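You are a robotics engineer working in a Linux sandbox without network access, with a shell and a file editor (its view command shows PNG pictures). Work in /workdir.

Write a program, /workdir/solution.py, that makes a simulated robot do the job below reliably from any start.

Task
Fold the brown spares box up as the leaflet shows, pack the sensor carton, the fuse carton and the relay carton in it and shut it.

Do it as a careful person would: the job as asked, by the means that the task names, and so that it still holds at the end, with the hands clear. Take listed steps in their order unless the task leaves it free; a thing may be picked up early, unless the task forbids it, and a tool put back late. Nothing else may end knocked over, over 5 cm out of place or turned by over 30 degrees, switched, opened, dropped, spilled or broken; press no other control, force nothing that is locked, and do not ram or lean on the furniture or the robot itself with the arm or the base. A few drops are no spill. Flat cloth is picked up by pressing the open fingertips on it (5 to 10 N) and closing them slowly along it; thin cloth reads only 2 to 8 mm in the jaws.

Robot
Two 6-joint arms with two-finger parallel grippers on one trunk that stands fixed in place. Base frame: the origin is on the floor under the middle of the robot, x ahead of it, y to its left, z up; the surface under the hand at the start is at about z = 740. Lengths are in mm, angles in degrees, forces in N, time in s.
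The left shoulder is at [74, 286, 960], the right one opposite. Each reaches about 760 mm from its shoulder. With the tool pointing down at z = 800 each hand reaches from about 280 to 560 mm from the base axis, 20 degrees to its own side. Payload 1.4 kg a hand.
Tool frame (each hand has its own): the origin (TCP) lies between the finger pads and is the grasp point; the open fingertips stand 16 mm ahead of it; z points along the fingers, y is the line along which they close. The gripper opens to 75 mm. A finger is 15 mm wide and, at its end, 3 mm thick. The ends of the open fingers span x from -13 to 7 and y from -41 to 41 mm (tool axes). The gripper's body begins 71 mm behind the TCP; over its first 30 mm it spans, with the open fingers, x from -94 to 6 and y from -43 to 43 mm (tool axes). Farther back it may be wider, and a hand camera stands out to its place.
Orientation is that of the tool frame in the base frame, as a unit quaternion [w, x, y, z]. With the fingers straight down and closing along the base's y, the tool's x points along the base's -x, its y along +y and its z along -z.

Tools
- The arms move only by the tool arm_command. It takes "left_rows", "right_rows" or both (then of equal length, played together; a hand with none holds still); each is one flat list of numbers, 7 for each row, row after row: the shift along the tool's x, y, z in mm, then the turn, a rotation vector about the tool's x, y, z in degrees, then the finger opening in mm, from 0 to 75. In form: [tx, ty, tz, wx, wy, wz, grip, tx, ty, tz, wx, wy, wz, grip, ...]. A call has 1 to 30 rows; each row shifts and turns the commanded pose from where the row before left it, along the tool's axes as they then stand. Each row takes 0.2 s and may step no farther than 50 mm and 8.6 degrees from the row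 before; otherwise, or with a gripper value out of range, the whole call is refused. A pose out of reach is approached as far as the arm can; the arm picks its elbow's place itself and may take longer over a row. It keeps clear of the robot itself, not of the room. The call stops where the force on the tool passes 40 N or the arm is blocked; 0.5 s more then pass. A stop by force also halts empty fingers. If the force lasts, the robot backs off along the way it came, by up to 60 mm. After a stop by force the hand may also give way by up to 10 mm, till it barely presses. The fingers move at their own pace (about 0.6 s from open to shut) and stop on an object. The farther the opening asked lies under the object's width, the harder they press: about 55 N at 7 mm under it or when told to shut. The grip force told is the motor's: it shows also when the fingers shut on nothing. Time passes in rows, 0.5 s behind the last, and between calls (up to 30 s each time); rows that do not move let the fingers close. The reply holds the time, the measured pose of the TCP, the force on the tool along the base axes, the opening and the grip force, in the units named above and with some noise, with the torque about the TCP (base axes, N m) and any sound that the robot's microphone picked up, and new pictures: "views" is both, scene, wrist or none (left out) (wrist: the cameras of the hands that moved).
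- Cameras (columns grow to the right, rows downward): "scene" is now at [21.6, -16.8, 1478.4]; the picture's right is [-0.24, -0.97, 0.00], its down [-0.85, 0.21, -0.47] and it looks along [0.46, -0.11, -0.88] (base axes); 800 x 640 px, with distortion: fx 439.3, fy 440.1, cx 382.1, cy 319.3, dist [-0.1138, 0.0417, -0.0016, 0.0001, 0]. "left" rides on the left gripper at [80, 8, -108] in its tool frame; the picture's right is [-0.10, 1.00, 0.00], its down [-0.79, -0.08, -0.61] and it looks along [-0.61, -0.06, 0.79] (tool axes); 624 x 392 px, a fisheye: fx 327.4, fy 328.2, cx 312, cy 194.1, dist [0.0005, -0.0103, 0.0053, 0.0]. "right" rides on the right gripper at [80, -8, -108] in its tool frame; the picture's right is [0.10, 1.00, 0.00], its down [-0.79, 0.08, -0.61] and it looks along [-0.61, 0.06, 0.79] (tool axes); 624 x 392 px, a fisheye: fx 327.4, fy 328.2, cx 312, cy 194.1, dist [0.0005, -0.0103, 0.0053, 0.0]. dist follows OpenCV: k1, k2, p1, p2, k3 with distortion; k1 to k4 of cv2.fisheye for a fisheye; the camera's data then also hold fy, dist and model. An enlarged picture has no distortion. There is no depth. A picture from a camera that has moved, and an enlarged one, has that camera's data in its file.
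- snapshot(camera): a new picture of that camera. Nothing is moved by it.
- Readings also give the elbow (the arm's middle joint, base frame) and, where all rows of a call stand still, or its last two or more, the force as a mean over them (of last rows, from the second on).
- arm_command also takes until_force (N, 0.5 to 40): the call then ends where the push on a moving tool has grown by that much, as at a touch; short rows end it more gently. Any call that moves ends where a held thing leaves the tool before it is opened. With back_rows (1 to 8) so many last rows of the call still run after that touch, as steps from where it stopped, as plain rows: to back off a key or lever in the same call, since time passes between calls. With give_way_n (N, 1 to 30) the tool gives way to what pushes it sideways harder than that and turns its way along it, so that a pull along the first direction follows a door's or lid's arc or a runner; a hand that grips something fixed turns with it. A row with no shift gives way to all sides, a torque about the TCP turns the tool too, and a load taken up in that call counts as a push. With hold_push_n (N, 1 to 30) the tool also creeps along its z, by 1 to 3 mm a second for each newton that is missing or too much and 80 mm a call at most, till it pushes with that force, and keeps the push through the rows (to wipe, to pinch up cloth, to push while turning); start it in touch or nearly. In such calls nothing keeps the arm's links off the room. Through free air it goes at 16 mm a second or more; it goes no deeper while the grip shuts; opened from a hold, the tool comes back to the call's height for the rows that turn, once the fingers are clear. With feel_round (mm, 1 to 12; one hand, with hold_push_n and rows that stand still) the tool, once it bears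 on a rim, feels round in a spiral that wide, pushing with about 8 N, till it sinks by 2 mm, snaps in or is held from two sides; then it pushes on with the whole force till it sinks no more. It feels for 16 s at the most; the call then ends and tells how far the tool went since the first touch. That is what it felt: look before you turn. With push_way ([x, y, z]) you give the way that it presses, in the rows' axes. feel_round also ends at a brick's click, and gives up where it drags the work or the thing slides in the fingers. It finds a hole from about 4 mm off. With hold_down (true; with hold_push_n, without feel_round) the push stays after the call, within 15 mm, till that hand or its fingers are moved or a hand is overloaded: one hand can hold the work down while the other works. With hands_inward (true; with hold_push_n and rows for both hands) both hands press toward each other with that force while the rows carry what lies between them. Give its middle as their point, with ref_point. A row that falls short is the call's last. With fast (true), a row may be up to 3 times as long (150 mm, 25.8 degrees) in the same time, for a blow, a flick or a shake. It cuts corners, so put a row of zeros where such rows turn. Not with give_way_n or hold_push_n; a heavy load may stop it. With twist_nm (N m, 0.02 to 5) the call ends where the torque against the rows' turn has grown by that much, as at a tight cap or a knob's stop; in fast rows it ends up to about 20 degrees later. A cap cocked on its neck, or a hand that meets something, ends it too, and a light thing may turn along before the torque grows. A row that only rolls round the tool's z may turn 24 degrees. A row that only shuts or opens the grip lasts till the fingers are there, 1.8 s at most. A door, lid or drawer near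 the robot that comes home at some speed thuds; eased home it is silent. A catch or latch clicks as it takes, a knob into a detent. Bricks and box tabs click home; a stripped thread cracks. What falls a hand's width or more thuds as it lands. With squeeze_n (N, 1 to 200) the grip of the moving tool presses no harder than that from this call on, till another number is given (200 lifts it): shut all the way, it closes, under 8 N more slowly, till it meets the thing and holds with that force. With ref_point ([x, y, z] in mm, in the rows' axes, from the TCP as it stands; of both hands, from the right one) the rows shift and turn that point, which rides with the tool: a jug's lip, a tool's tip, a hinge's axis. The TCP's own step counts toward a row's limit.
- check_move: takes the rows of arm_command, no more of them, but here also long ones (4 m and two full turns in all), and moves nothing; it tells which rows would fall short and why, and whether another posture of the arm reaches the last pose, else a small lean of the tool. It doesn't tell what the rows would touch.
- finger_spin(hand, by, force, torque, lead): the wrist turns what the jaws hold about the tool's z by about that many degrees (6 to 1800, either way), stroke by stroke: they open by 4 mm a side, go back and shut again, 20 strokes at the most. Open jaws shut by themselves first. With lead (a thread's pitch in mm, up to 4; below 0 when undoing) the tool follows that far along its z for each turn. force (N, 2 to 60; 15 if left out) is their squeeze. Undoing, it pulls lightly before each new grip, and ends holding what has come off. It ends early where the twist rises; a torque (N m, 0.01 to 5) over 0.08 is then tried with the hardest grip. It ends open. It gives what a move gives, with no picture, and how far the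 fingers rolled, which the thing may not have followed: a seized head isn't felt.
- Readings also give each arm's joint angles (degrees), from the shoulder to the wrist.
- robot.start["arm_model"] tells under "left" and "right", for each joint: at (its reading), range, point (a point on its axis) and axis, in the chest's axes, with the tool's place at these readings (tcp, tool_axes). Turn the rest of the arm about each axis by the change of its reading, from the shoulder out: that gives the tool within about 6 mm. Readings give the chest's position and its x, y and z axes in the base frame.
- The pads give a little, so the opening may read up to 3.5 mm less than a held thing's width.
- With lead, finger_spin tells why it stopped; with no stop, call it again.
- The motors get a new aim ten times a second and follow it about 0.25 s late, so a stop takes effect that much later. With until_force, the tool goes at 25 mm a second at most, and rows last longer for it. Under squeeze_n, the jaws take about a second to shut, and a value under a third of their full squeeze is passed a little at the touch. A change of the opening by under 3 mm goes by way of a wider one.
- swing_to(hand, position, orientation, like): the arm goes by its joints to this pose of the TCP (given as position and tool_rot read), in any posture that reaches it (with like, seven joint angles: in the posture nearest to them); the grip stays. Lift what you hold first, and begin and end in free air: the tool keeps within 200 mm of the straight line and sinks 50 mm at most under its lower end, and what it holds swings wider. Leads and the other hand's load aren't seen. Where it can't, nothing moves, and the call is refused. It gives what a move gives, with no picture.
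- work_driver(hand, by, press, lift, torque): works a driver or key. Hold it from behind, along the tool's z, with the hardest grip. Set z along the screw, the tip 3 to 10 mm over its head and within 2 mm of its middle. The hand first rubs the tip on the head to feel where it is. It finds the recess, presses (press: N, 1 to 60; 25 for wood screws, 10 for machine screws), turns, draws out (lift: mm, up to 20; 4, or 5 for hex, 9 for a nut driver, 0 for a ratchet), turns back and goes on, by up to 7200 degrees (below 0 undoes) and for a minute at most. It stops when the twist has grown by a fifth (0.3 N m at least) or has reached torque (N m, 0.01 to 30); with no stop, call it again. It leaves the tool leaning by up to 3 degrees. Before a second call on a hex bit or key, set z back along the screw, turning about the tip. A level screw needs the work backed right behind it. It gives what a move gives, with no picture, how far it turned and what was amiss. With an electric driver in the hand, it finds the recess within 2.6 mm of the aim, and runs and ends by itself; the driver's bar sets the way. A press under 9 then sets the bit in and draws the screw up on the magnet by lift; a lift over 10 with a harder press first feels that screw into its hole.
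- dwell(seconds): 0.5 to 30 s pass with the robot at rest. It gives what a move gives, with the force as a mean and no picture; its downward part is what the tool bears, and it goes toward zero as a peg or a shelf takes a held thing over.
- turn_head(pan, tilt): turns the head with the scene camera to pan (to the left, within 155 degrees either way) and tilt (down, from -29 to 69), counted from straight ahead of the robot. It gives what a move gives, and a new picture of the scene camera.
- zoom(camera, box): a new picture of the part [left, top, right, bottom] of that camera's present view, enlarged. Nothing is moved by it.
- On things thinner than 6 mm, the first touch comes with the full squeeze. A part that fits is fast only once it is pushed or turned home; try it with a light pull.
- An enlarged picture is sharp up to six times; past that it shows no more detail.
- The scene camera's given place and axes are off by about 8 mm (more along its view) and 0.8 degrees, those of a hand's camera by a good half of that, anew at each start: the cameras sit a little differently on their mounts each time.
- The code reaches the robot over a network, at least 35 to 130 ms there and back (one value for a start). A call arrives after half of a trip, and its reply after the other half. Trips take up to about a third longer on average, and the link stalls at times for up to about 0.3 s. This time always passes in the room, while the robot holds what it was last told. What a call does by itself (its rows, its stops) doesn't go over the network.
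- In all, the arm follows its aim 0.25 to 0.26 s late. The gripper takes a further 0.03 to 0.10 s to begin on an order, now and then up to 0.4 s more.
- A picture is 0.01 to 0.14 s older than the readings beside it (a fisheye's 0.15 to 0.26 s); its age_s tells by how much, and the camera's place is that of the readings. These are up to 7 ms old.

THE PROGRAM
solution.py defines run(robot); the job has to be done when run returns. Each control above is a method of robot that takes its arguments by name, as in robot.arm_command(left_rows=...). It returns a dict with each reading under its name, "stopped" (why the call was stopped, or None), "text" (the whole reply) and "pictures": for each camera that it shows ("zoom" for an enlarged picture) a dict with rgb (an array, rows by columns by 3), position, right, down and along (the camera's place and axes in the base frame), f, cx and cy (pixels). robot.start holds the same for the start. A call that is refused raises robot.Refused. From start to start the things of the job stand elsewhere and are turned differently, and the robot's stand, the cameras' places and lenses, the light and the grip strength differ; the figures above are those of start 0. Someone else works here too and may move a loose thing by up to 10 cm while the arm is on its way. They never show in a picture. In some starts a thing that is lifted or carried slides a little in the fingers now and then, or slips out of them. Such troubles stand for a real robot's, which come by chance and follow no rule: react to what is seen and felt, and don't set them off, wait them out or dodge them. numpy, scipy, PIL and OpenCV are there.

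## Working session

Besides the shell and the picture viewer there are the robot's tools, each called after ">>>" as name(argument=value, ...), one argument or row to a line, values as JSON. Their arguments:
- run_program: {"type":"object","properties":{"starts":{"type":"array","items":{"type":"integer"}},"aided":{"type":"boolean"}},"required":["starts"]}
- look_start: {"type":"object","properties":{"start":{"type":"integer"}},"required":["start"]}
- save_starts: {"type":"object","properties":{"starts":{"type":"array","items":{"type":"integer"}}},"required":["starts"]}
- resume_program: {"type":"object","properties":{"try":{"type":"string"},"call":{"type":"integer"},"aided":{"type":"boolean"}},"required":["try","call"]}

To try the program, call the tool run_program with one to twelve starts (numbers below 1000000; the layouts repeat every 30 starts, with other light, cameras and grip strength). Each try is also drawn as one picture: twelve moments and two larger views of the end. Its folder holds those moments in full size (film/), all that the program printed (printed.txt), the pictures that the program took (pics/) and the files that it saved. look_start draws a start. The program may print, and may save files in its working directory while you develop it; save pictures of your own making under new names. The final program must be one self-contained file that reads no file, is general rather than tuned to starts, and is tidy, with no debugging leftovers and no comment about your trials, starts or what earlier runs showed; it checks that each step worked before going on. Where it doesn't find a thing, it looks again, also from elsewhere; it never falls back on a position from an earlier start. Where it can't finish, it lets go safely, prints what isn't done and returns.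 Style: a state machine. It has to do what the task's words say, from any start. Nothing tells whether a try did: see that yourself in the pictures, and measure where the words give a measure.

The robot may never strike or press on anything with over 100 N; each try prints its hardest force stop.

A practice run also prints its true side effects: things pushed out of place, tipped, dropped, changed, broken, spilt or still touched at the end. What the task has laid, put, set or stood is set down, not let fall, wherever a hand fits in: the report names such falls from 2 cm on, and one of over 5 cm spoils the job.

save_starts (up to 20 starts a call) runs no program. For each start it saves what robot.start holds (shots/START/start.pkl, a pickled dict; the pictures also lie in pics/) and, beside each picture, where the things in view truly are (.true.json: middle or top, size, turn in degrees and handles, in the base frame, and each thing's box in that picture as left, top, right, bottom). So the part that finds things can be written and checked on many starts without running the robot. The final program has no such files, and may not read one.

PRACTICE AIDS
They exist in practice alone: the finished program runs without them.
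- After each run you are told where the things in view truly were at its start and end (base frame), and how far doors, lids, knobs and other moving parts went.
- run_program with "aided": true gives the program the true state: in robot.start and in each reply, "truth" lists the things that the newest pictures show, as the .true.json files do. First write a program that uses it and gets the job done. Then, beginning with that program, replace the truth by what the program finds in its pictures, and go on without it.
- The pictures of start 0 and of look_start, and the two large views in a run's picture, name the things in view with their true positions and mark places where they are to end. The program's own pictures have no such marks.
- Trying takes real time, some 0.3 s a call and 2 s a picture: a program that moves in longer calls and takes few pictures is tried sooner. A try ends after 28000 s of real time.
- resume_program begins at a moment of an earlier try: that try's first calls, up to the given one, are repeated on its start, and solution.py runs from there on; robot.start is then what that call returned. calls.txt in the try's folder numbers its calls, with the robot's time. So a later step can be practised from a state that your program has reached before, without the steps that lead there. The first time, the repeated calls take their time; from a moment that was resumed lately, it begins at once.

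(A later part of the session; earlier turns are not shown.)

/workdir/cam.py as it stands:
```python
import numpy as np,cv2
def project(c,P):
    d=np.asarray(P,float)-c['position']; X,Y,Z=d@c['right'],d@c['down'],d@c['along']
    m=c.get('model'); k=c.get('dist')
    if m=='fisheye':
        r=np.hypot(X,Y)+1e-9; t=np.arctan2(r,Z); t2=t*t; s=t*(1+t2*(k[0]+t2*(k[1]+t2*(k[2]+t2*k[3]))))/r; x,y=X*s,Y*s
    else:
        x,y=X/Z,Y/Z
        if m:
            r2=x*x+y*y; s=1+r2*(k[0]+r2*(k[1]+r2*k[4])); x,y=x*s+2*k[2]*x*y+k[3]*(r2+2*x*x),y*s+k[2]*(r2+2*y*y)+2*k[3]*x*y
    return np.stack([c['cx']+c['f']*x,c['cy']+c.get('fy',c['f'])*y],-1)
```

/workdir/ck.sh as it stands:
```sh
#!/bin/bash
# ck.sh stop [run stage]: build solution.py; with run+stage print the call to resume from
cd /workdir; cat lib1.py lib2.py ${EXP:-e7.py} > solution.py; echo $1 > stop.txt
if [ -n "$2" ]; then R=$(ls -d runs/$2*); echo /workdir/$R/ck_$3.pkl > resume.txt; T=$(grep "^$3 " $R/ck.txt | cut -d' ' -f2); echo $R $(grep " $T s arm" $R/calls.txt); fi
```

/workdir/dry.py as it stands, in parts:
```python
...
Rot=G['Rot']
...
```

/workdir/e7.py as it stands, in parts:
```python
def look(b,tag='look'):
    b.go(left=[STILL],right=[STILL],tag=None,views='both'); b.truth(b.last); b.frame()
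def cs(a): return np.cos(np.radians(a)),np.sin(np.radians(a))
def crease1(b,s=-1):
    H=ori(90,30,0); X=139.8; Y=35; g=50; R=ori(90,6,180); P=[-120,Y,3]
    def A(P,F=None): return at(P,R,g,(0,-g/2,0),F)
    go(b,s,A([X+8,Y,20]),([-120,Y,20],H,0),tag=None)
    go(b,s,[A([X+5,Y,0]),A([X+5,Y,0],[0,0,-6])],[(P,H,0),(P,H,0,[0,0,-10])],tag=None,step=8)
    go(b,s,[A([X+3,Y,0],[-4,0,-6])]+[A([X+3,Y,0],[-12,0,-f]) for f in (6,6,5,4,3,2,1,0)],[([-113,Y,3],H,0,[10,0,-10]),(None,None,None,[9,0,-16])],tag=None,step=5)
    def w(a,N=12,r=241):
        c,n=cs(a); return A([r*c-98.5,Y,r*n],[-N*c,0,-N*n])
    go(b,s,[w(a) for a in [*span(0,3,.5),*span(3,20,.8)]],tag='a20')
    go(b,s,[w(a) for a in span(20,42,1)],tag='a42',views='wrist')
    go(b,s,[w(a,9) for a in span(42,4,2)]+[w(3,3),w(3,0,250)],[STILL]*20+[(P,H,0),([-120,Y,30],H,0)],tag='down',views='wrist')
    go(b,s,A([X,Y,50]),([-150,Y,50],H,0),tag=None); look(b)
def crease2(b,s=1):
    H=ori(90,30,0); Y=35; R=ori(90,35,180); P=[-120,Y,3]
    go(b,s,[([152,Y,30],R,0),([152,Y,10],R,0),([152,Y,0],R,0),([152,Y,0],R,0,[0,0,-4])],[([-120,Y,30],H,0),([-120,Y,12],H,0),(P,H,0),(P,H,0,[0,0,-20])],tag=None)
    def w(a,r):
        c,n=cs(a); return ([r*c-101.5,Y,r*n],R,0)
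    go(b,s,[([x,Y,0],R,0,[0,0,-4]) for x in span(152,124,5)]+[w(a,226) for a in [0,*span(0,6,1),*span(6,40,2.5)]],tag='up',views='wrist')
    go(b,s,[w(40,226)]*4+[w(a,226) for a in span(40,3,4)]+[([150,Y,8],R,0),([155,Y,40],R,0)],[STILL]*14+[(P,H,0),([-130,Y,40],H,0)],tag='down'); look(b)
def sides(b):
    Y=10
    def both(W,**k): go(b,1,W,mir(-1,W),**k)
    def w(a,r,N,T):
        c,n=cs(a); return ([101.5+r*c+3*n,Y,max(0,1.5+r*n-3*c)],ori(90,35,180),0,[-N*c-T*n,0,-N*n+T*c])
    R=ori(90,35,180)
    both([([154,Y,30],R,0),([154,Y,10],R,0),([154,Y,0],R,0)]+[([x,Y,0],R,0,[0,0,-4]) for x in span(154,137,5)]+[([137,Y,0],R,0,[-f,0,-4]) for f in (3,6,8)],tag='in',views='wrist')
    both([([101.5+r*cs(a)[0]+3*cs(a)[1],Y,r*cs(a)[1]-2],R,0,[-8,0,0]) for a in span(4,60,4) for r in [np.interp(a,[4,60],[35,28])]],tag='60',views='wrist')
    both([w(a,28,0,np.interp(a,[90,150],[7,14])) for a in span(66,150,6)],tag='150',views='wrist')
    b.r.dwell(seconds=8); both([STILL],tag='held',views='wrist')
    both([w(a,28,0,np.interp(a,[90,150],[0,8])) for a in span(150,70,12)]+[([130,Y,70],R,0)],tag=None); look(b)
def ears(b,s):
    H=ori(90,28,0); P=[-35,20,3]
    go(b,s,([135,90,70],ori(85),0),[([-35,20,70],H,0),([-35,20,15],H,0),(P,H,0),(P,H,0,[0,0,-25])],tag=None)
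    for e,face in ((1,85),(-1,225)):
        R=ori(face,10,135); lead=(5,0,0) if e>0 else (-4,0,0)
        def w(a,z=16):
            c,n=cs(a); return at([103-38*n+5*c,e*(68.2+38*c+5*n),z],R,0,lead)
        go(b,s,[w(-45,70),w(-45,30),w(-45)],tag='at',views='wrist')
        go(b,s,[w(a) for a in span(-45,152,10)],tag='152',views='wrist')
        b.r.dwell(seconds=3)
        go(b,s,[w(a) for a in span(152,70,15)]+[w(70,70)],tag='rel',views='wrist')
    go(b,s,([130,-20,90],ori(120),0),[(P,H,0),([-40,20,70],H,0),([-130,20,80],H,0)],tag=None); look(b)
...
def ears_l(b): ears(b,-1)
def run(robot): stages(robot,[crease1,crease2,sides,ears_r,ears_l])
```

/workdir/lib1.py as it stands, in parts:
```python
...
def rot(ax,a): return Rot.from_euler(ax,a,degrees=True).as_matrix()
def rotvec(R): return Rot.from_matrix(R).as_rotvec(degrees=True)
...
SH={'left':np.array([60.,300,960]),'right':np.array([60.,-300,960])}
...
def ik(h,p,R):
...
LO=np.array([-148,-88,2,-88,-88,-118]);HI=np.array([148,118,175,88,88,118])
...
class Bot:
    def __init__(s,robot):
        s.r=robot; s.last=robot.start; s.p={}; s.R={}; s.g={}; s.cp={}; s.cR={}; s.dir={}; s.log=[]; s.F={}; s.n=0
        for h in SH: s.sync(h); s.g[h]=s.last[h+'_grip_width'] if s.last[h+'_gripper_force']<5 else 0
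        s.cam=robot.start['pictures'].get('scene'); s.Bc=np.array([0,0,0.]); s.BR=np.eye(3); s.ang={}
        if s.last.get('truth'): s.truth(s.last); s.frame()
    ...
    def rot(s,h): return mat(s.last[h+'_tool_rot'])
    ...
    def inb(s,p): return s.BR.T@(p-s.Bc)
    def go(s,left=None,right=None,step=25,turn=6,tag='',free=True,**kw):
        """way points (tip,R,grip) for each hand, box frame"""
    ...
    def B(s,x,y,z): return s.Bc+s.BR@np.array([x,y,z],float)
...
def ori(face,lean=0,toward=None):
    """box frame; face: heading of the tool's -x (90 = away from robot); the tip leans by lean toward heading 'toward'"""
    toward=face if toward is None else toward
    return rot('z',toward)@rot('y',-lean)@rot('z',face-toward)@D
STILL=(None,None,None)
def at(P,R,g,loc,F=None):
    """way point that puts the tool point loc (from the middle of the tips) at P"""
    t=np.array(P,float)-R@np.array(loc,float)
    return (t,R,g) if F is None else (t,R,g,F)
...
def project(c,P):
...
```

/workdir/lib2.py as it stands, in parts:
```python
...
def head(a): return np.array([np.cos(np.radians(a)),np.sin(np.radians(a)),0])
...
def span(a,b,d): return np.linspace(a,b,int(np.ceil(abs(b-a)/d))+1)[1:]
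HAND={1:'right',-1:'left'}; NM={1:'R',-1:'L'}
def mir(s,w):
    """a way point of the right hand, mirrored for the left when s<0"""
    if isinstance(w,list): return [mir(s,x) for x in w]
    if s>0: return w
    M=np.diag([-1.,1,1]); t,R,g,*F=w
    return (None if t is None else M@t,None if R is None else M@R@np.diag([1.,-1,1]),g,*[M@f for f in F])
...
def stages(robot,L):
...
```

>>> run_program(
  starts=[9,39],
  aided=true,
)

```text
start 9: the program ran to its end; ended at 239 s after 100 calls; force stops 3, the hardest at 48 N; side effects: none; picture: runs/041_start9/film.png
truly, at the start (base frame, mm): brown spares box middle [382.0, -9.0, 741.0], turned -100.0 degrees; sensor carton middle [440.0, 360.0, 752.0], turned -113.0 degrees; brown spares box inside top [383.0, -9.0, 743.0], turned -100.0 degrees; fuse carton middle [457.0, -315.0, 750.0], turned -175.0 degrees; relay carton middle [311.0, -227.0, 753.0], turned 16.0 degrees; brown spares box left front ear middle [312.0, 126.0, 741.0], turned to 0.0 degrees (shut 90.0, open 0.0); brown spares box front wall middle [292.0, 7.0, 741.0], turned to -0.0 degrees (shut 90.0, open 0.0); brown spares box left side middle [403.0, 110.0, 741.0], turned to 0.0 degrees (shut 90.0, open 0.0); brown spares box wall top middle [270.0, 11.0, 741.0], turned to -0.0 degrees (shut 90.0, open 0.0); brown spares box inner wall middle [249.0, 15.0, 741.0], turned to -0.0 degrees (shut 90.0, open 0.0); brown spares box left back ear middle [491.0, 94.0, 741.0], turned to 0.0 degrees (shut 90.0, open 0.0); brown spares box back wall middle [471.0, -24.0, 741.0], turned to -0.0 degrees (shut 90.0, open 0.0); brown spares box right front ear middle [271.0, -111.0, 741.0], turned to 0.0 degrees (shut 90.0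, open 0.0); brown spares box right side middle [361.0, -127.0, 741.0], turned to 0.0 degrees (shut 90.0, open 0.0); brown spares box right back ear middle [449.0, -143.0, 741.0], turned to 0.0 degrees (shut 90.0, open 0.0); brown spares box left lid wing middle [577.0, 70.0, 741.0], turned to 0.0 degrees (shut 90.0, open 0.0)
truly, at the end (base frame, mm): brown spares box middle [359.0, -156.0, 742.0], turned -98.0 degrees; sensor carton middle [440.0, 360.0, 752.0], turned -113.0 degrees; brown spares box inside top [361.0, -156.0, 743.0], turned -98.0 degrees; fuse carton middle [461.0, -332.0, 750.0], turned -162.0 degrees; relay carton middle [288.0, -317.0, 753.0], turned -8.0 degrees; brown spares box left side middle [375.0, -36.0, 742.0], turned to -0.1 degrees (shut 90.0, open 0.0); brown spares box left back ear middle [465.0, -48.0, 742.0], turned to 0.9 degrees (shut 90.0, open 0.0); brown spares box right back ear middle [433.0, -287.0, 742.0], turned to 0.5 degrees (shut 90.0, open 0.0); brown spares box right side middle [344.0, -275.0, 742.0], turned to 0.1 degrees (shut 90.0, open 0.0); brown spares box left front ear middle [285.0, -24.0, 742.0], turned to 0.2 degrees (shut 90.0, open 0.0); brown spares box back wall middle [449.0, -168.0, 742.0], turned to 0.0 degrees (shut 90.0, open 0.0); brown spares box left lid wing middle [551.0, -69.0, 742.0], turned to 0.0 degrees (shut 90.0, open 0.0); brown spares box right lid wing middle [522.0, -289.0, 742.0], turned to 0.3 degrees (shut 90.0, open 0.0); brown spares box right front ear middle [253.0, -263.0, 742.0], turned to 0.1 degrees (shut 90.0, open 0.0); brown spares box front wall middle [270.0, -144.0, 742.0], turned to 0.0 degrees (shut 90.0, open 0.0); brown spares box lid middle [534.0,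 -179.0, 742.0], turned to -0.0 degrees (shut 90.0, open 0.0)
truly, parts that move: brown spares box left front ear turns from 90 (shut) to 0 (open) degrees: 0 at the start, 0 to 0.2 on the way, 0.2 at the end; brown spares box front wall turns from 90 (shut) to 0 (open) degrees: -0 at the start, -0 to 0.1 on the way, 0 at the end; brown spares box left side turns from 90 (shut) to 0 (open) degrees: 0 at the start, -0.2 to 0.1 on the way, -0.1 at the end; brown spares box wall top turns from 90 (shut) to 0 (open) degrees: -0 at the start, -0 to -0 on the way, -0 at the end; brown spares box inner wall turns from 90 (shut) to 0 (open) degrees: -0 at the start, -0 to -0 on the way, -0 at the end; brown spares box left back ear turns from 90 (shut) to 0 (open) degrees: 0 at the start, 0 to 0.9 on the way, 0.9 at the end; brown spares box back wall turns from 90 (shut) to 0 (open) degrees: -0 at the start, -0 to 0.9 on the way, 0 at the end; brown spares box right front ear turns from 90 (shut) to 0 (open) degrees: 0 at the start, 0 to 0.1 on the way, 0.1 at the end
8  97.1 -12.1 -10.5]
   ! stopped in row 5 (left hand): the force on the tool passed its limit at 40 N (the readings are from after the stop); the commanded pose is now the measured one
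       box [376, -9, 742] -97 tilt 0
T l 70 8 -20 0 10 --  [  1.2 -76.4  -6. ] [  0.3 -10.4  -2.2]
   LIMIT left [-24.6  85.   20.6  92.2 -11.9  -9.4]
   LIMIT left [-23.8  88.1  13.8  96.  -12.1 -10.5]
   LIMIT left [-23.1  87.6  13.8  96.6 -11.8  -9.8]
   LIMIT left [-22.4  87.1  13.8  97.3 -11.6  -9.2]
   ! left hand out of reach, approached as far as the arm can: row 3 (row 3: joint 4 at its end (1 is at the shoulder); short by 33.0 mm and 4.0 degrees)
   ! stopped in row 3 (left hand): the force on the tool passed its limit at 40 N (the readings are from after the stop); the commanded pose is now the measured one
       box [383, -24, 742] -101 tilt 0
T l 70 8 0 10 10 --  [22.5  3.4 21.2] [-4.7 -4.   3.1]
       box [377, -47, 742] -99 tilt 0
T l 70 8 0 -10 10 --  [16.1  2.5 18.9] [-3.7 -5.6  5.2]
       box [372, -74, 742] -98 tilt 0
T l 70 8 -10 10 10 --  [16.3  0.8 17.4] [-5.  -8.3  5.2]
       box [370, -100, 742] -97 tilt 0
T l 70 8 -10 -10 10 --  [13.1  6.2 21.3] [-3.2 -5.5  2.5]
       box [366, -121, 742] -97 tilt 0
T l 0 8 0 0 10 --  [17.   5.1 20.4] [-5.9 -5.6  3.6]
       box [363, -140, 742] -97 tilt 0
T l 0 15 0 0 10 --  [15.3  4.8 22.9] [-3.8 -4.5  2.3]
       box [361, -154, 741] -97 tilt 0
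T l 0 22 0 0 10 --  [18.3  3.  23.6] [-4.  -4.7  3. ]
       box [361, -154, 742] -97 tilt 0
T r 70 4 0 0 10 --  [-2.7  6.7 24.5] [ 1.  -3.9  1. ]
       box [360, -154, 742] -98 tilt 0
T r 70 8 0 0 10 --  [-2.1  4.3 26.4] [ 1.5 -4.   1.1]
       box [360, -155, 742] -98 tilt 0
T r 70 13 0 0 10 --  [-2.6  5.  26.6] [ 1.1 -4.6  0.4]
T r 70 18 0 0 10 --  [-3.2  5.8 27.7] [0.3 2.3 1.3]
T r 70 8 0 0 6 --  [-2.2  3.4 23.7] [ 1.2 -4.2  1. ]
T r 70 8 0 0 14 --  [-3.8  6.5 28.2] [ 0.1 -2.8  0.6]
T r 70 8 8 0 10 --  [-3.2  7.8 27.3] [ 1.5 -3.7  0.5]
T r 70 8 -8 0 10 --  [-1.1 -1.2 25.6] [ 0.2 -2.4  0.3]
T r 70 8 -20 0 10 --  [-0.6 -3.6 25.7] [ 1.5 -5.5  0.6]
T r 70 8 0 10 10 --  [-2.5  3.  26.3] [ 1.5 -4.  -0.2]
T r 70 8 0 -10 10 --  [-3.1  3.8 27.1] [ 0.5 -2.6  0.1]
T r 70 8 -10 10 10 --  [-1.2 -1.1 22.7] [ 1.8 -3.3  1. ]
T r 70 8 -10 -10 10 --  [-1.1 -2.  24.5] [ 0.7 -4.2  1. ]
T r 0 8 0 0 10 --  [-1.2  4.8 26.1] [ 0.4 -0.4  0.4]
       box [360, -156, 742] -98 tilt 0
T r 0 15 0 0 10 --  [-3.1  3.5 26.1] [ 1.5  3.4 -1.5]
T r 0 22 0 0 10 --  [-3.6  3.  24.5] [ 1.1  4.9 -1.7]

start 39: the program ran to its end; ended at 243 s after 100 calls; force stops 0; side effects: none; picture: runs/041_start39/film.png
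truly, at the start (base frame, mm): brown spares box middle [382.0, -9.0, 741.0], turned -100.0 degrees; sensor carton middle [440.0, 360.0, 752.0], turned -113.0 degrees; brown spares box inside top [383.0, -9.0, 743.0], turned -100.0 degrees; fuse carton middle [457.0, -315.0, 750.0], turned -175.0 degrees; relay carton middle [311.0, -227.0, 753.0], turned 16.0 degrees; brown spares box right side middle [361.0, -127.0, 741.0], turned to 0.0 degrees (shut 90.0, open 0.0); brown spares box right back ear middle [449.0, -143.0, 741.0], turned to 0.0 degrees (shut 90.0, open 0.0); brown spares box right front ear middle [271.0, -111.0, 741.0], turned to 0.0 degrees (shut 90.0, open 0.0); brown spares box inner wall middle [249.0, 15.0, 741.0], turned to -0.0 degrees (shut 90.0, open 0.0); brown spares box wall top middle [270.0, 11.0, 741.0], turned to -0.0 degrees (shut 90.0, open 0.0); brown spares box front wall middle [292.0, 7.0, 741.0], turned to -0.0 degrees (shut 90.0, open 0.0); brown spares box left front ear middle [312.0, 126.0, 741.0], turned to 0.0 degrees (shut 90.0, open 0.0); brown spares box back wall middle [471.0, -24.0, 741.0], turned to -0.0 degrees (shut 90.0, open 0.0); brown spares box right lid wing middle [538.0, -149.0, 741.0], turned to 0.0 degrees (shut 90.0, open 0.0); brown spares box left side middle [403.0, 110.0, 741.0], turned to 0.0 degrees (shut 90.0, open 0.0); brown spares box lid middle [555.0, -39.0, 741.0], turned to 0.0 degrees (shut 90.0, open 0.0)
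truly, at the end (base frame, mm): brown spares box middle [372.0, -6.0, 742.0], turned -99.0 degrees; sensor carton middle [440.0, 360.0, 752.0], turned -113.0 degrees; brown spares box inside top [374.0, -6.0, 743.0], turned -99.0 degrees; fuse carton middle [457.0, -315.0, 750.0], turned -175.0 degrees; relay carton middle [311.0, -227.0, 753.0], turned 16.0 degrees; brown spares box left side middle [392.0, 113.0, 742.0], turned to -0.0 degrees (shut 90.0, open 0.0); brown spares box right side middle [353.0, -125.0, 742.0], turned to 0.2 degrees (shut 90.0, open 0.0); brown spares box left back ear middle [480.0, 99.0, 742.0], turned to 0.9 degrees (shut 90.0, open 0.0); brown spares box right back ear middle [442.0, -139.0, 742.0], turned to 0.5 degrees (shut 90.0, open 0.0); brown spares box right front ear middle [262.0, -110.0, 742.0], turned to 0.0 degrees (shut 90.0, open 0.0); brown spares box left front ear middle [301.0, 128.0, 742.0], turned to 0.6 degrees (shut 90.0, open 0.0); brown spares box left lid wing middle [567.0, 75.0, 742.0], turned to 0.5 degrees (shut 90.0, open 0.0); brown spares box right lid wing middle [531.0, -144.0, 742.0], turned to 0.4 degrees (shut 90.0, open 0.0); brown spares box back wall middle [462.0, -20.0, 742.0], turned to 0.1 degrees (shut 90.0, open 0.0); brown spares box front wall middle [283.0, 9.0, 742.0], turned to -0.0 degrees (shut 90.0, open 0.0); brown spares box lid middle [546.0, -34.0, 742.0], turned to -0.1 degrees (shut 90.0, open 0.0)
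truly, parts that move: brown spares box right side turns from 90 (shut) to 0 (open) degrees: 0 at the start, -0.1 to 3.3 on the way, 0.2 at the end; brown spares box right back ear turns from 90 (shut) to 0 (open) degrees: 0 at the start, 0 to 0.8 on the way, 0.5 at the end; brown spares box right front ear turns from 90 (shut) to 0 (open) degrees: 0 at the start, 0 to 0.1 on the way, 0 at the end; brown spares box inner wall turns from 90 (shut) to 0 (open) degrees: -0 at the start, -0 to -0 on the way, -0 at the end; brown spares box wall top turns from 90 (shut) to 0 (open) degrees: -0 at the start, -0 to -0 on the way, -0 at the end; brown spares box front wall turns from 90 (shut) to 0 (open) degrees: -0 at the start, -0 to -0 on the way, -0 at the end; brown spares box left front ear turns from 90 (shut) to 0 (open) degrees: 0 at the start, 0 to 0.6 on the way, 0.6 at the end; brown spares box back wall turns from 90 (shut) to 0 (open) degrees: -0 at the start, -0 to 1.2 on the way, 0.1 at the end
12.1 -10.5]
   LIMIT left [-23.8  87.4  13.8  96.8 -12.1 -10.5]
   LIMIT left [-23.8  87.   13.8  97.1 -12.1 -10.5]
       RS=2 box [376, -8, 746] -98 tilt 2
T l 70 8 -20 0 10 OK  [ 7.7 -4.3 13.3] [-8.9 -4.   9.6]
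   LIMIT left [-23.8  86.8  13.8  97.3 -12.1 -10.5]
   LIMIT left [-23.8  86.6  13.8  97.5 -12.1 -10.5]
   LIMIT left [-22.4  87.1  13.8  97.3 -11.6  -9.2]
       BW=1 RS=3 box [376, -8, 748] -98 tilt 3
T l 70 8 0 10 10 OK  [ 0.6  1.2 16.6] [-7.  -5.6  4.9]
       RS=3 box [376, -8, 746] -98 tilt 3
T l 70 8 0 -10 10 OK  [ 0.6  0.8 13.7] [-7.4 -5.9  6.5]
       RS=3 box [376, -8, 747] -98 tilt 3
T l 70 8 -10 10 10 OK  [ 0.4  0.6 15.6] [-8.4 -6.8  3.5]
       box [376, -8, 741] -98 tilt 0
T l 70 8 -10 -10 10 --  [32.  -3.9 19.4] [-9.2 -6.9  3.8]
       RS=3 box [376, -8, 746] -98 tilt 3
T l 0 8 0 0 10 OK  [ 0.5  0.7 14.2] [-7.6 -5.4  5.4]
       RS=3 box [376, -8, 747] -98 tilt 3
T l 0 15 0 0 10 OK  [ 0.4  0.6 15.9] [-8.2 -6.   6.1]
       RS=3 box [376, -8, 746] -98 tilt 3
T l 0 22 0 0 10 OK  [ 0.5  0.5 14.3] [-8.6 -6.1  6.8]
       BW=1 LS=3 box [376, -7, 748] -98 tilt 4
T r 70 4 0 0 10 OK  [-0.8  0.2 15.2] [10.1 -3.9  3.2]
T r 70 8 0 0 10 OK  [-0.9  0.4 15.5] [ 9.3 -3.4  4.6]
       BW=1 LS=3 box [376, -7, 748] -98 tilt 3
T r 70 13 0 0 10 OK  [-1.   0.7 15.1] [ 9.5 -4.1  5. ]
       LS=3 box [375, -7, 747] -98 tilt 3
T r 70 18 0 0 10 OK  [-1.   0.8 15.1] [ 8.7 -4.4  4.7]
T r 70 8 0 0 6 OK  [-2.3  0.4 13.7] [ 5.6 -4.5  3.4]
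       BW=1 LS=4 box [374, -6, 748] -99 tilt 4
T r 70 8 0 0 14 OK  [-1.  -1.6 16.8] [12.  -4.1  3.1]
       BW=1 LS=4 box [374, -6, 749] -99 tilt 4
T r 70 8 8 0 10 OK  [-0.9  1.2 17.5] [ 9.5 -1.3  3.5]
       box [374, -6, 742] -99 tilt 0
T r 70 8 -8 0 10 --  [-36.3   7.5  23.5] [ 9.7 -5.1  4.5]
       LS=3 box [374, -6, 746] -99 tilt 3
T r 70 8 -20 0 10 OK  [-0.7 -0.5 12.5] [ 9.7 -5.8  5. ]
       BW=1 LS=4 box [373, -6, 748] -99 tilt 4
T r 70 8 0 10 10 OK  [-0.8  0.9 15.7] [ 9.  -5.   3.7]
       BW=1 LS=3 box [373, -6, 748] -99 tilt 3
T r 70 8 0 -10 10 OK  [-0.9  0.5 15.2] [ 8.9 -3.9  4.8]
       LS=3 box [373, -6, 747] -99 tilt 3
T r 70 8 -10 10 10 OK  [-0.8  0.5 14.7] [ 9.3 -4.   4.9]
       box [373, -6, 742] -99 tilt 0
T r 70 8 -10 -10 10 --  [-35.8   7.7  23.1] [ 8.8 -3.7  4. ]
       LS=3 box [373, -6, 748] -99 tilt 3
T r 0 8 0 0 10 OK  [-0.9  0.5 15.3] [ 9.4 -4.6  4.7]
       LS=3 box [372, -6, 747] -99 tilt 3
T r 0 15 0 0 10 OK  [-0.8  0.6 14.4] [ 9.2 -3.1  6.9]
T r 0 22 0 0 10 OK  [-0.8  0.4 15.1] [10.2 -5.   7.8]
```

```bash
cd /workdir; paste <(grep "^T" runs/041*/printed.txt | cut -c1-75) <(grep "^T" runs/042*/printed.txt | cut -d' ' -f8-| cut -c1-25)
```

```text
runs/041_start39/printed.txt:T l 70 4 0 0 10 OK  [ 0.1  1.1 13.9] [-8.2 -5.	
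runs/041_start39/printed.txt:T l 70 8 0 0 10 OK  [ 0.1  0.9 13. ] [-7.8 -6.	
runs/041_start39/printed.txt:T l 70 13 0 0 10 --  [29.1 -5.9 20.3] [-6.4 -4	
runs/041_start39/printed.txt:T l 70 18 0 0 10 --  [28.3 -6.3 20.6] [-6.4 -5	
runs/041_start39/printed.txt:T l 70 8 0 0 6 --  [20.1  1.3 15.8] [-5.3 -6.8	
runs/041_start39/printed.txt:T l 70 8 0 0 14 OK  [ 0.3  1.2 14.6] [-8.6 -2.	
runs/041_start39/printed.txt:T l 70 8 8 0 10 OK  [ 0.2  1.3 13.5] [-6.1 -5.	
runs/041_start39/printed.txt:T l 70 8 -8 0 10 OK  [ 0.2  0.1 13.8] [-7.5 -6	
runs/041_start39/printed.txt:T l 70 8 -20 0 10 OK  [ 7.7 -4.3 13.3] [-8.9 -	
runs/041_start39/printed.txt:T l 70 8 0 10 10 OK  [ 0.6  1.2 16.6] [-7.  -5	
runs/041_start39/printed.txt:T l 70 8 0 -10 10 OK  [ 0.6  0.8 13.7] [-7.4 -	
runs/041_start39/printed.txt:T l 70 8 -10 10 10 OK  [ 0.4  0.6 15.6] [-8.4 	
runs/041_start39/printed.txt:T l 70 8 -10 -10 10 --  [32.  -3.9 19.4] [-9.2	
runs/041_start39/printed.txt:T l 0 8 0 0 10 OK  [ 0.5  0.7 14.2] [-7.6 -5.4	
runs/041_start39/printed.txt:T l 0 15 0 0 10 OK  [ 0.4  0.6 15.9] [-8.2 -6.	
runs/041_start39/printed.txt:T l 0 22 0 0 10 OK  [ 0.5  0.5 14.3] [-8.6 -6.	
runs/041_start39/printed.txt:T r 70 4 0 0 10 OK  [-0.8  0.2 15.2] [10.1 -3.	
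runs/041_start39/printed.txt:T r 70 8 0 0 10 OK  [-0.9  0.4 15.5] [ 9.3 -3.	
runs/041_start39/printed.txt:T r 70 13 0 0 10 OK  [-1.   0.7 15.1] [ 9.5 -4	
runs/041_start39/printed.txt:T r 70 18 0 0 10 OK  [-1.   0.8 15.1] [ 8.7 -4	
runs/041_start39/printed.txt:T r 70 8 0 0 6 OK  [-2.3  0.4 13.7] [ 5.6 -4.5	
runs/041_start39/printed.txt:T r 70 8 0 0 14 OK  [-1.  -1.6 16.8] [12.  -4.	
runs/041_start39/printed.txt:T r 70 8 8 0 10 OK  [-0.9  1.2 17.5] [ 9.5 -1.	
runs/041_start39/printed.txt:T r 70 8 -8 0 10 --  [-36.3   7.5  23.5] [ 9.7	
runs/041_start39/printed.txt:T r 70 8 -20 0 10 OK  [-0.7 -0.5 12.5] [ 9.7 -	
runs/041_start39/printed.txt:T r 70 8 0 10 10 OK  [-0.8  0.9 15.7] [ 9.  -5	
runs/041_start39/printed.txt:T r 70 8 0 -10 10 OK  [-0.9  0.5 15.2] [ 8.9 -	
runs/041_start39/printed.txt:T r 70 8 -10 10 10 OK  [-0.8  0.5 14.7] [ 9.3 	
runs/041_start39/printed.txt:T r 70 8 -10 -10 10 --  [-35.8   7.7  23.1] [ 	
runs/041_start39/printed.txt:T r 0 8 0 0 10 OK  [-0.9  0.5 15.3] [ 9.4 -4.6	
runs/041_start39/printed.txt:T r 0 15 0 0 10 OK  [-0.8  0.6 14.4] [ 9.2 -3.	
runs/041_start39/printed.txt:T r 0 22 0 0 10 OK  [-0.8  0.4 15.1] [10.2 -5.	
runs/041_start9/printed.txt:T l 70 4 0 0 10 OK  [ 0.1  0.8 12.3] [-7.6 -3.4	
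runs/041_start9/printed.txt:T l 70 8 0 0 10 OK  [ 0.1  0.7 12.4] [-8.2 -5.3	
runs/041_start9/printed.txt:T l 70 13 0 0 10 OK  [-0.1  0.4 12.6] [-7.8 -6.	
runs/041_start9/printed.txt:T l 70 18 0 0 10 --  [27.7 -6.3 20.3] [-7.8 -5.	
runs/041_start9/printed.txt:T l 70 8 0 0 6 --  [22.7 -1.  16.5] [-5.2 -4.8 	
runs/041_start9/printed.txt:T l 70 8 0 0 14 OK  [ 0.3  1.1 14. ] [-8.8 -3.3	
runs/041_start9/printed.txt:T l 70 8 8 0 10 OK  [ 0.1  1.3 12.8] [-7.1 -4.3	
runs/041_start9/printed.txt:T l 70 8 -8 0 10 OK  [-0.1  0.4 12.6] [-8.4 -7.	
runs/041_start9/printed.txt:T l 70 8 -20 0 10 --  [  1.2 -76.4  -6. ] [  0.	
runs/041_start9/printed.txt:T l 70 8 0 10 10 --  [22.5  3.4 21.2] [-4.7 -4.	
runs/041_start9/printed.txt:T l 70 8 0 -10 10 --  [16.1  2.5 18.9] [-3.7 -5	
runs/041_start9/printed.txt:T l 70 8 -10 10 10 --  [16.3  0.8 17.4] [-5.  -	
runs/041_start9/printed.txt:T l 70 8 -10 -10 10 --  [13.1  6.2 21.3] [-3.2 	
runs/041_start9/printed.txt:T l 0 8 0 0 10 --  [17.   5.1 20.4] [-5.9 -5.6 	
runs/041_start9/printed.txt:T l 0 15 0 0 10 --  [15.3  4.8 22.9] [-3.8 -4.5	
runs/041_start9/printed.txt:T l 0 22 0 0 10 --  [18.3  3.  23.6] [-4.  -4.7	
runs/041_start9/printed.txt:T r 70 4 0 0 10 --  [-2.7  6.7 24.5] [ 1.  -3.9	
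runs/041_start9/printed.txt:T r 70 8 0 0 10 --  [-2.1  4.3 26.4] [ 1.5 -4. 	
runs/041_start9/printed.txt:T r 70 13 0 0 10 --  [-2.6  5.  26.6] [ 1.1 -4.	
runs/041_start9/printed.txt:T r 70 18 0 0 10 --  [-3.2  5.8 27.7] [0.3 2.3 	
runs/041_start9/printed.txt:T r 70 8 0 0 6 --  [-2.2  3.4 23.7] [ 1.2 -4.2 	
runs/041_start9/printed.txt:T r 70 8 0 0 14 --  [-3.8  6.5 28.2] [ 0.1 -2.8	
runs/041_start9/printed.txt:T r 70 8 8 0 10 --  [-3.2  7.8 27.3] [ 1.5 -3.7	
runs/041_start9/printed.txt:T r 70 8 -8 0 10 --  [-1.1 -1.2 25.6] [ 0.2 -2.	
runs/041_start9/printed.txt:T r 70 8 -20 0 10 --  [-0.6 -3.6 25.7] [ 1.5 -5	
runs/041_start9/printed.txt:T r 70 8 0 10 10 --  [-2.5  3.  26.3] [ 1.5 -4.	
runs/041_start9/printed.txt:T r 70 8 0 -10 10 --  [-3.1  3.8 27.1] [ 0.5 -2	
runs/041_start9/printed.txt:T r 70 8 -10 10 10 --  [-1.2 -1.1 22.7] [ 1.8 -	
runs/041_start9/printed.txt:T r 70 8 -10 -10 10 --  [-1.1 -2.  24.5] [ 0.7 	
runs/041_start9/printed.txt:T r 0 8 0 0 10 --  [-1.2  4.8 26.1] [ 0.4 -0.4 	
runs/041_start9/printed.txt:T r 0 15 0 0 10 --  [-3.1  3.5 26.1] [ 1.5  3.4	
runs/041_start9/printed.txt:T r 0 22 0 0 10 --  [-3.6  3.  24.5] [ 1.1  4.9	grep: runs/042*/printed.txt: No such file or directory
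```

```bash
cd /workdir
cat rect.py; python3 - <<'E'
import json,glob
f=glob.glob('shots/9/pics/*scene*.true.json')[0]
d=json.load(open(f)); d=d if isinstance(d,list) else d.get('things',d)
print([t['name'] for t in d])
E
python3 - <<'E'
import pickle,numpy as np,cv2
exec(open('/workdir/lib1.py').read())
ims=[]
for n in range(30):
    s=pickle.load(open(f'/workdir/shots/{n}/start.pkl','rb')); c=s['pictures']['scene']
    S=5.; xs=np.arange(1000,50,-S); ys=np.arange(800,-800,-S)
    P=np.stack([*np.meshgrid(xs,ys,indexing='ij'),np.full((len(xs),len(ys)),740.)],-1)
    uv=project(c,P).astype('f4'); im=cv2.remap(c['rgb'],uv[...,0],uv[...,1],1)[...,::-1].copy()
    px=lambda x,y:(int((800-y)/S),int((1000-x)/S))
    cv2.rectangle(im,px(400-155,140),px(400+273,-140),(0,0,255),1); cv2.putText(im,str(n),(3,14),0,.5,(0,255,255),1)
    ims.append(im)
cv2.imwrite('/workdir/pics/a.png',np.vstack([np.hstack(ims[i:i+5]) for i in range(0,30,5)]))
E
```

```text
import sys,json,cv2,numpy as np
from cam import project
def rect(f,c0,yaw,z=740,S=1.5,W=300,H=330):
    c=json.load(open(f.replace('.png','.json'))); c={k:(np.array(v) if isinstance(v,list) else v) for k,v in c.items()}
    a=np.radians(yaw); R=np.array([[np.cos(a),-np.sin(a),0],[np.sin(a),np.cos(a),0],[0,0,1]])
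    X,Y=np.meshgrid(np.arange(-W,W,1/S),np.arange(H,-H,-1/S))
    uv=project(c,np.stack([X,Y,0*X],-1)@R.T+[*c0,z]).astype('f4')
    im=cv2.remap(cv2.imread(f),uv[...,0],uv[...,1],cv2.INTER_CUBIC)
    for x in range(-W,W,50):
        cv2.putText(im,str(x),(int((x+W)*S)-10,12),0,.4,(0,0,255))
        for y in range(-300,H,50): cv2.circle(im,(int((x+W)*S),int((H-y)*S)),1,(0,0,255),-1); cv2.putText(im,str(y),(0,int((H-y)*S)),0,.4,(0,0,255))
    return im
if __name__=='__main__':
    cv2.imwrite('pics/a.png',rect(sys.argv[1],[float(sys.argv[2]),float(sys.argv[3])],float(sys.argv[4])))
['brown spares box', 'sensor carton', 'brown spares box inside', 'fuse carton', 'relay carton', 'brown spares box left front ear', 'brown spares box front wall', 'brown spares box left side', 'brown spares box wall top', 'brown spares box inner wall', 'brown spares box left back ear', 'brown spares box back wall', 'brown spares box right front ear', 'brown spares box right side', 'brown spares box right back ear', 'brown spares box left lid wing']
```

View /workdir/pics/a.png

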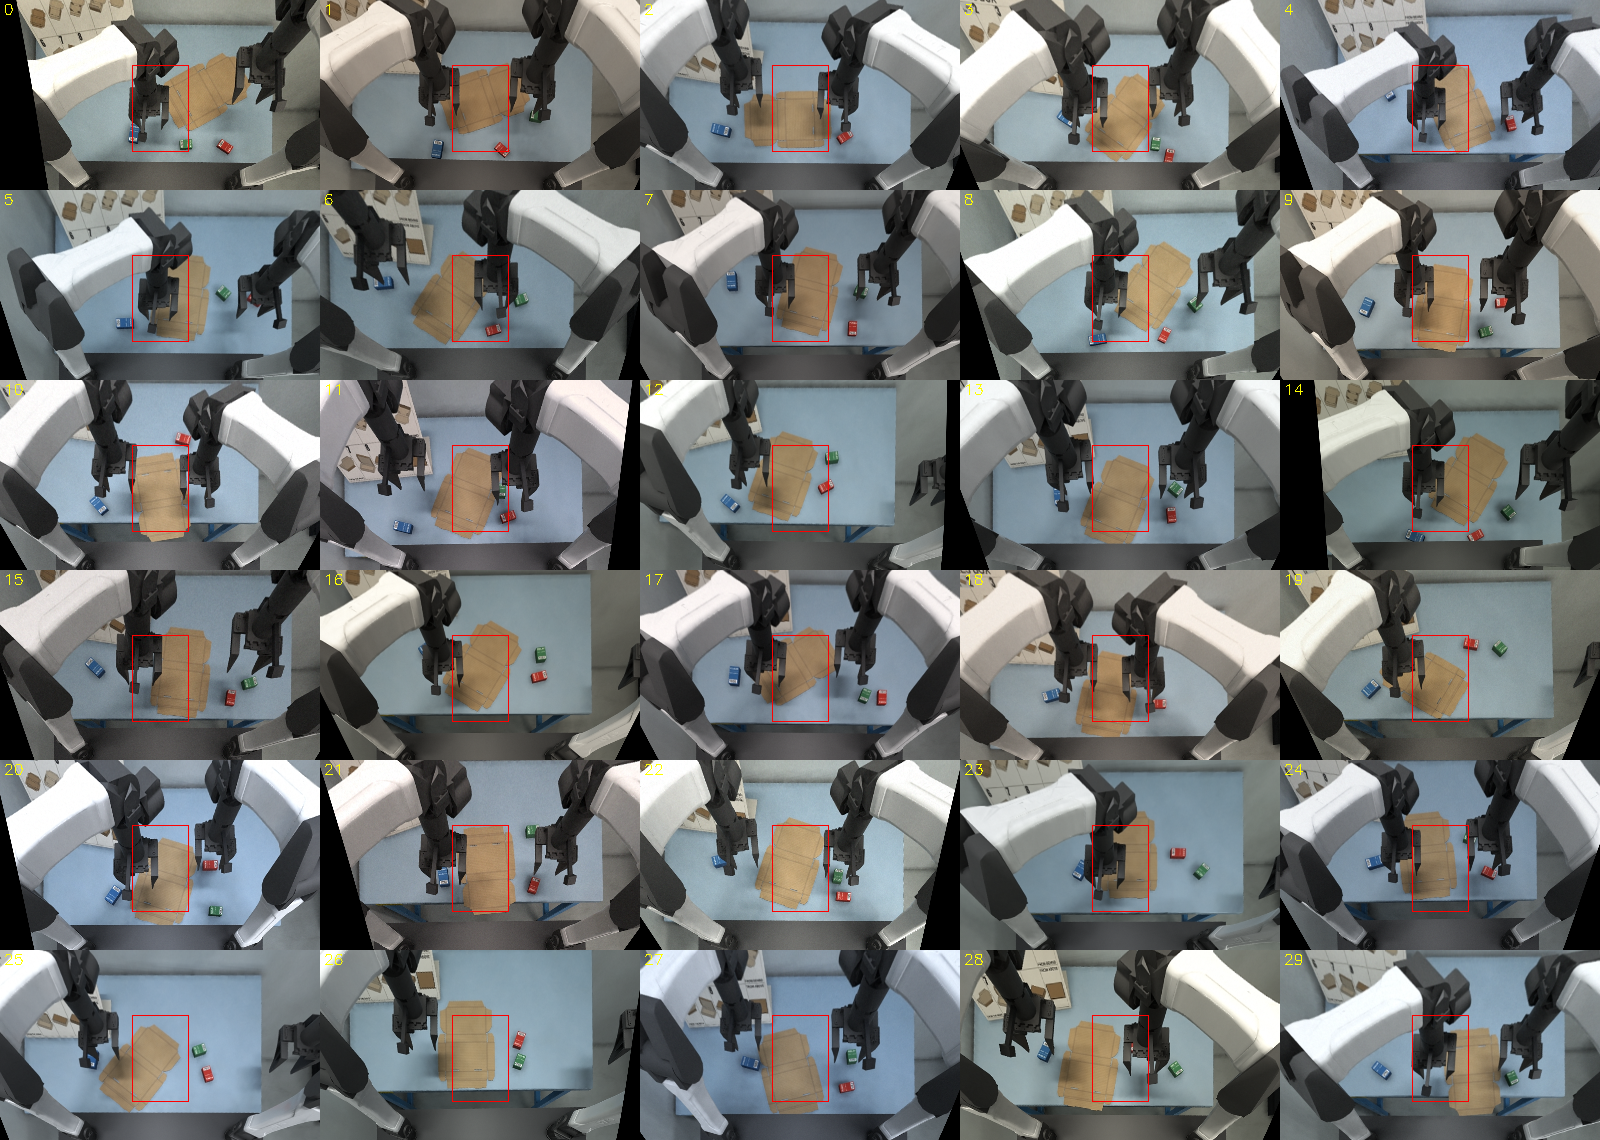

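```bash
cd /workdir && python3 - <<'E'
s=open('e7.py').read()
a=s.index('def crease1'); z=s.index('def crease2')
s=s[:a]+'''def need(ok,why):
    if not ok and 'Fake' not in str(type(ROBOT[0])): raise SystemExit(why)
ROBOT=[None]
def reach(b,s,P,R,margin=455):
    """R (right-hand convention), pitched away from the shoulder just enough for the arm to reach P"""
    t,Rm,_=mir(s,(np.array(P,float),R,0)); p=b.B(*t); d=p-SH[HAND[s]]; ax=b.BR.T@np.cross(d,[0,0,1]); ax/=np.linalg.norm(ax)
    for a in np.arange(0,60,.5):
        Q=Rot.from_rotvec(ax*a,degrees=True).as_matrix()@Rm; W=b.BR@Q
        if ik(HAND[s],p-16*W[:,2],W)[2]>LO[2] and span_of(HAND[s],p-16*W[:,2],W)<margin: break
    return mir(s,(t,Q,0))[1]
def drag(b):
    for k in range(6):
        look(b); c,R0=b.Bc,b.BR; b.Bc,b.BR=np.array([400,0,740.]),rot('z',-90)
        turn=-rotvec(b.BR.T@R0)[2]; C0=b.inb(c+R0@[0,45,3]); C1=np.array([0,45,3.])
        if abs(turn)<3 and np.linalg.norm(C1-C0)<10: break
        turn/=np.ceil(abs(turn)/70+1e-6); n=int(max(np.linalg.norm(C1-C0)/12,abs(turn)/5))+2; W={}; E={}
        for s in (1,-1):
            P=[C0+(C1-C0)*u+s*88*head(turn*(u-.5)) for u in np.linspace(0,1,n+1)]; R=ori(90,15,90+40*s)
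            F=[4*(q-p)/(np.linalg.norm(q-p)+.2)-[0,0,10] for p,q in zip(P,P[1:])]
            W[HAND[s]]=[(P[0]+[0,0,z],R,0) for z in (70,15,0)]+[(P[0],R,0,[0,0,-10])]+[(p,R,0,f) for p,f in zip(P[1:],F)]+[STILL]*2+[(P[-1],R,0,[0,0,-10]),(P[-1],R,0),(P[-1]+[0,0,30],R,0),([170*s,30,90],R,0)]
        b.go(**W,tag='drag')
    look(b)
def crease1(b,s=-1):
    H=ori(90,30,0); X=139.8; Y=35; P=[-120,Y,3]; R=rot('y',13)@rot('x',4)@ori(90); h=HAND[s]
    def A(P,F=None): return at(P,R,0,(0,0,0),F)
    def w(a,N=12,r=237):
        c,n=cs(a); return A([r*c-101.5,Y,r*n],[-N*c,0,-N*n])
    go(b,s,[A([X+10,Y,z]) for z in (40,15,8,3,0)]+[A([X+9,Y,0],[0,0,-6]),A([X+4,Y,0],[-2,0,-6]),A([X,Y,0],[-3,0,-6]),A([X-3,Y,0],[-8,0,-6]),A([X-4,Y,0],[-12,0,-6])],[([-120,Y,40],H,0),([-120,Y,15],H,0),(P,H,0),(P,H,0,[0,0,-20]),(P,H,0,[3,0,-20])],tag=None)
    go(b,s,[A([X-4,Y,0],[-12,0,-f]) for f in (5,4,3,2,1,0)]+[w(a) for a in [*span(0,3,.5),*span(3,17,.8)]],tag='a17',views='wrist'); need(b.box['tilt']>5,'slip')
    go(b,s,[w(a) for a in span(17,42,1)],tag='a42',views='wrist'); need(b.box['tilt']>5,'slip')
    go(b,s,[w(a,10) for a in span(42,4,2)]+[w(3,3),w(3,0,250)],[STILL]*20+[(P,H,0),([-120,Y,30],H,0)],tag=None)
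    go(b,s,A([X,Y,50]),([-150,Y,50],H,0),tag=None); look(b)
'''+s[z:]
a=s.index('def reach'); z=s.index('def drag'); s=s[:a]+s[z:]
s=s.replace("def run(robot): stages(robot,[","def run(robot): ROBOT[0]=robot; stages(robot,[drag,")
s=s.replace("tag='down'); look(b)","tag=None); look(b); need(b.ang['LS']>4,'LS')").replace("R,0)],tag=None); look(b)\ndef ears","R,0)],tag=None); look(b); need(min(b.ang['LS'],b.ang['RS'])>60,'sides')\ndef ears").replace("ori(face,10,135)","ori(face,14 if e>0 else 4,135)")
open('e7.py','w').write(s)
E
sed -i 's/raise SystemExit/raise RuntimeError/' e7.py; ./ck.sh none; python3 dry.py 400 0 -90
```

```text
       box [400, 0, 741] -90 tilt 0
== drag
== crease1
   a17 14.2;   a42 19.8;== crease2
   up 36.2;Traceback (most recent call last):
  File "/workdir/dry.py", line 40, in <module>
    G['run'](f); print()
    ~~~~~~~~^^^
  File "<string>", line 252, in run
  File "<string>", line 189, in stages
  File "<string>", line 226, in crease2
KeyError: 'LS'
```

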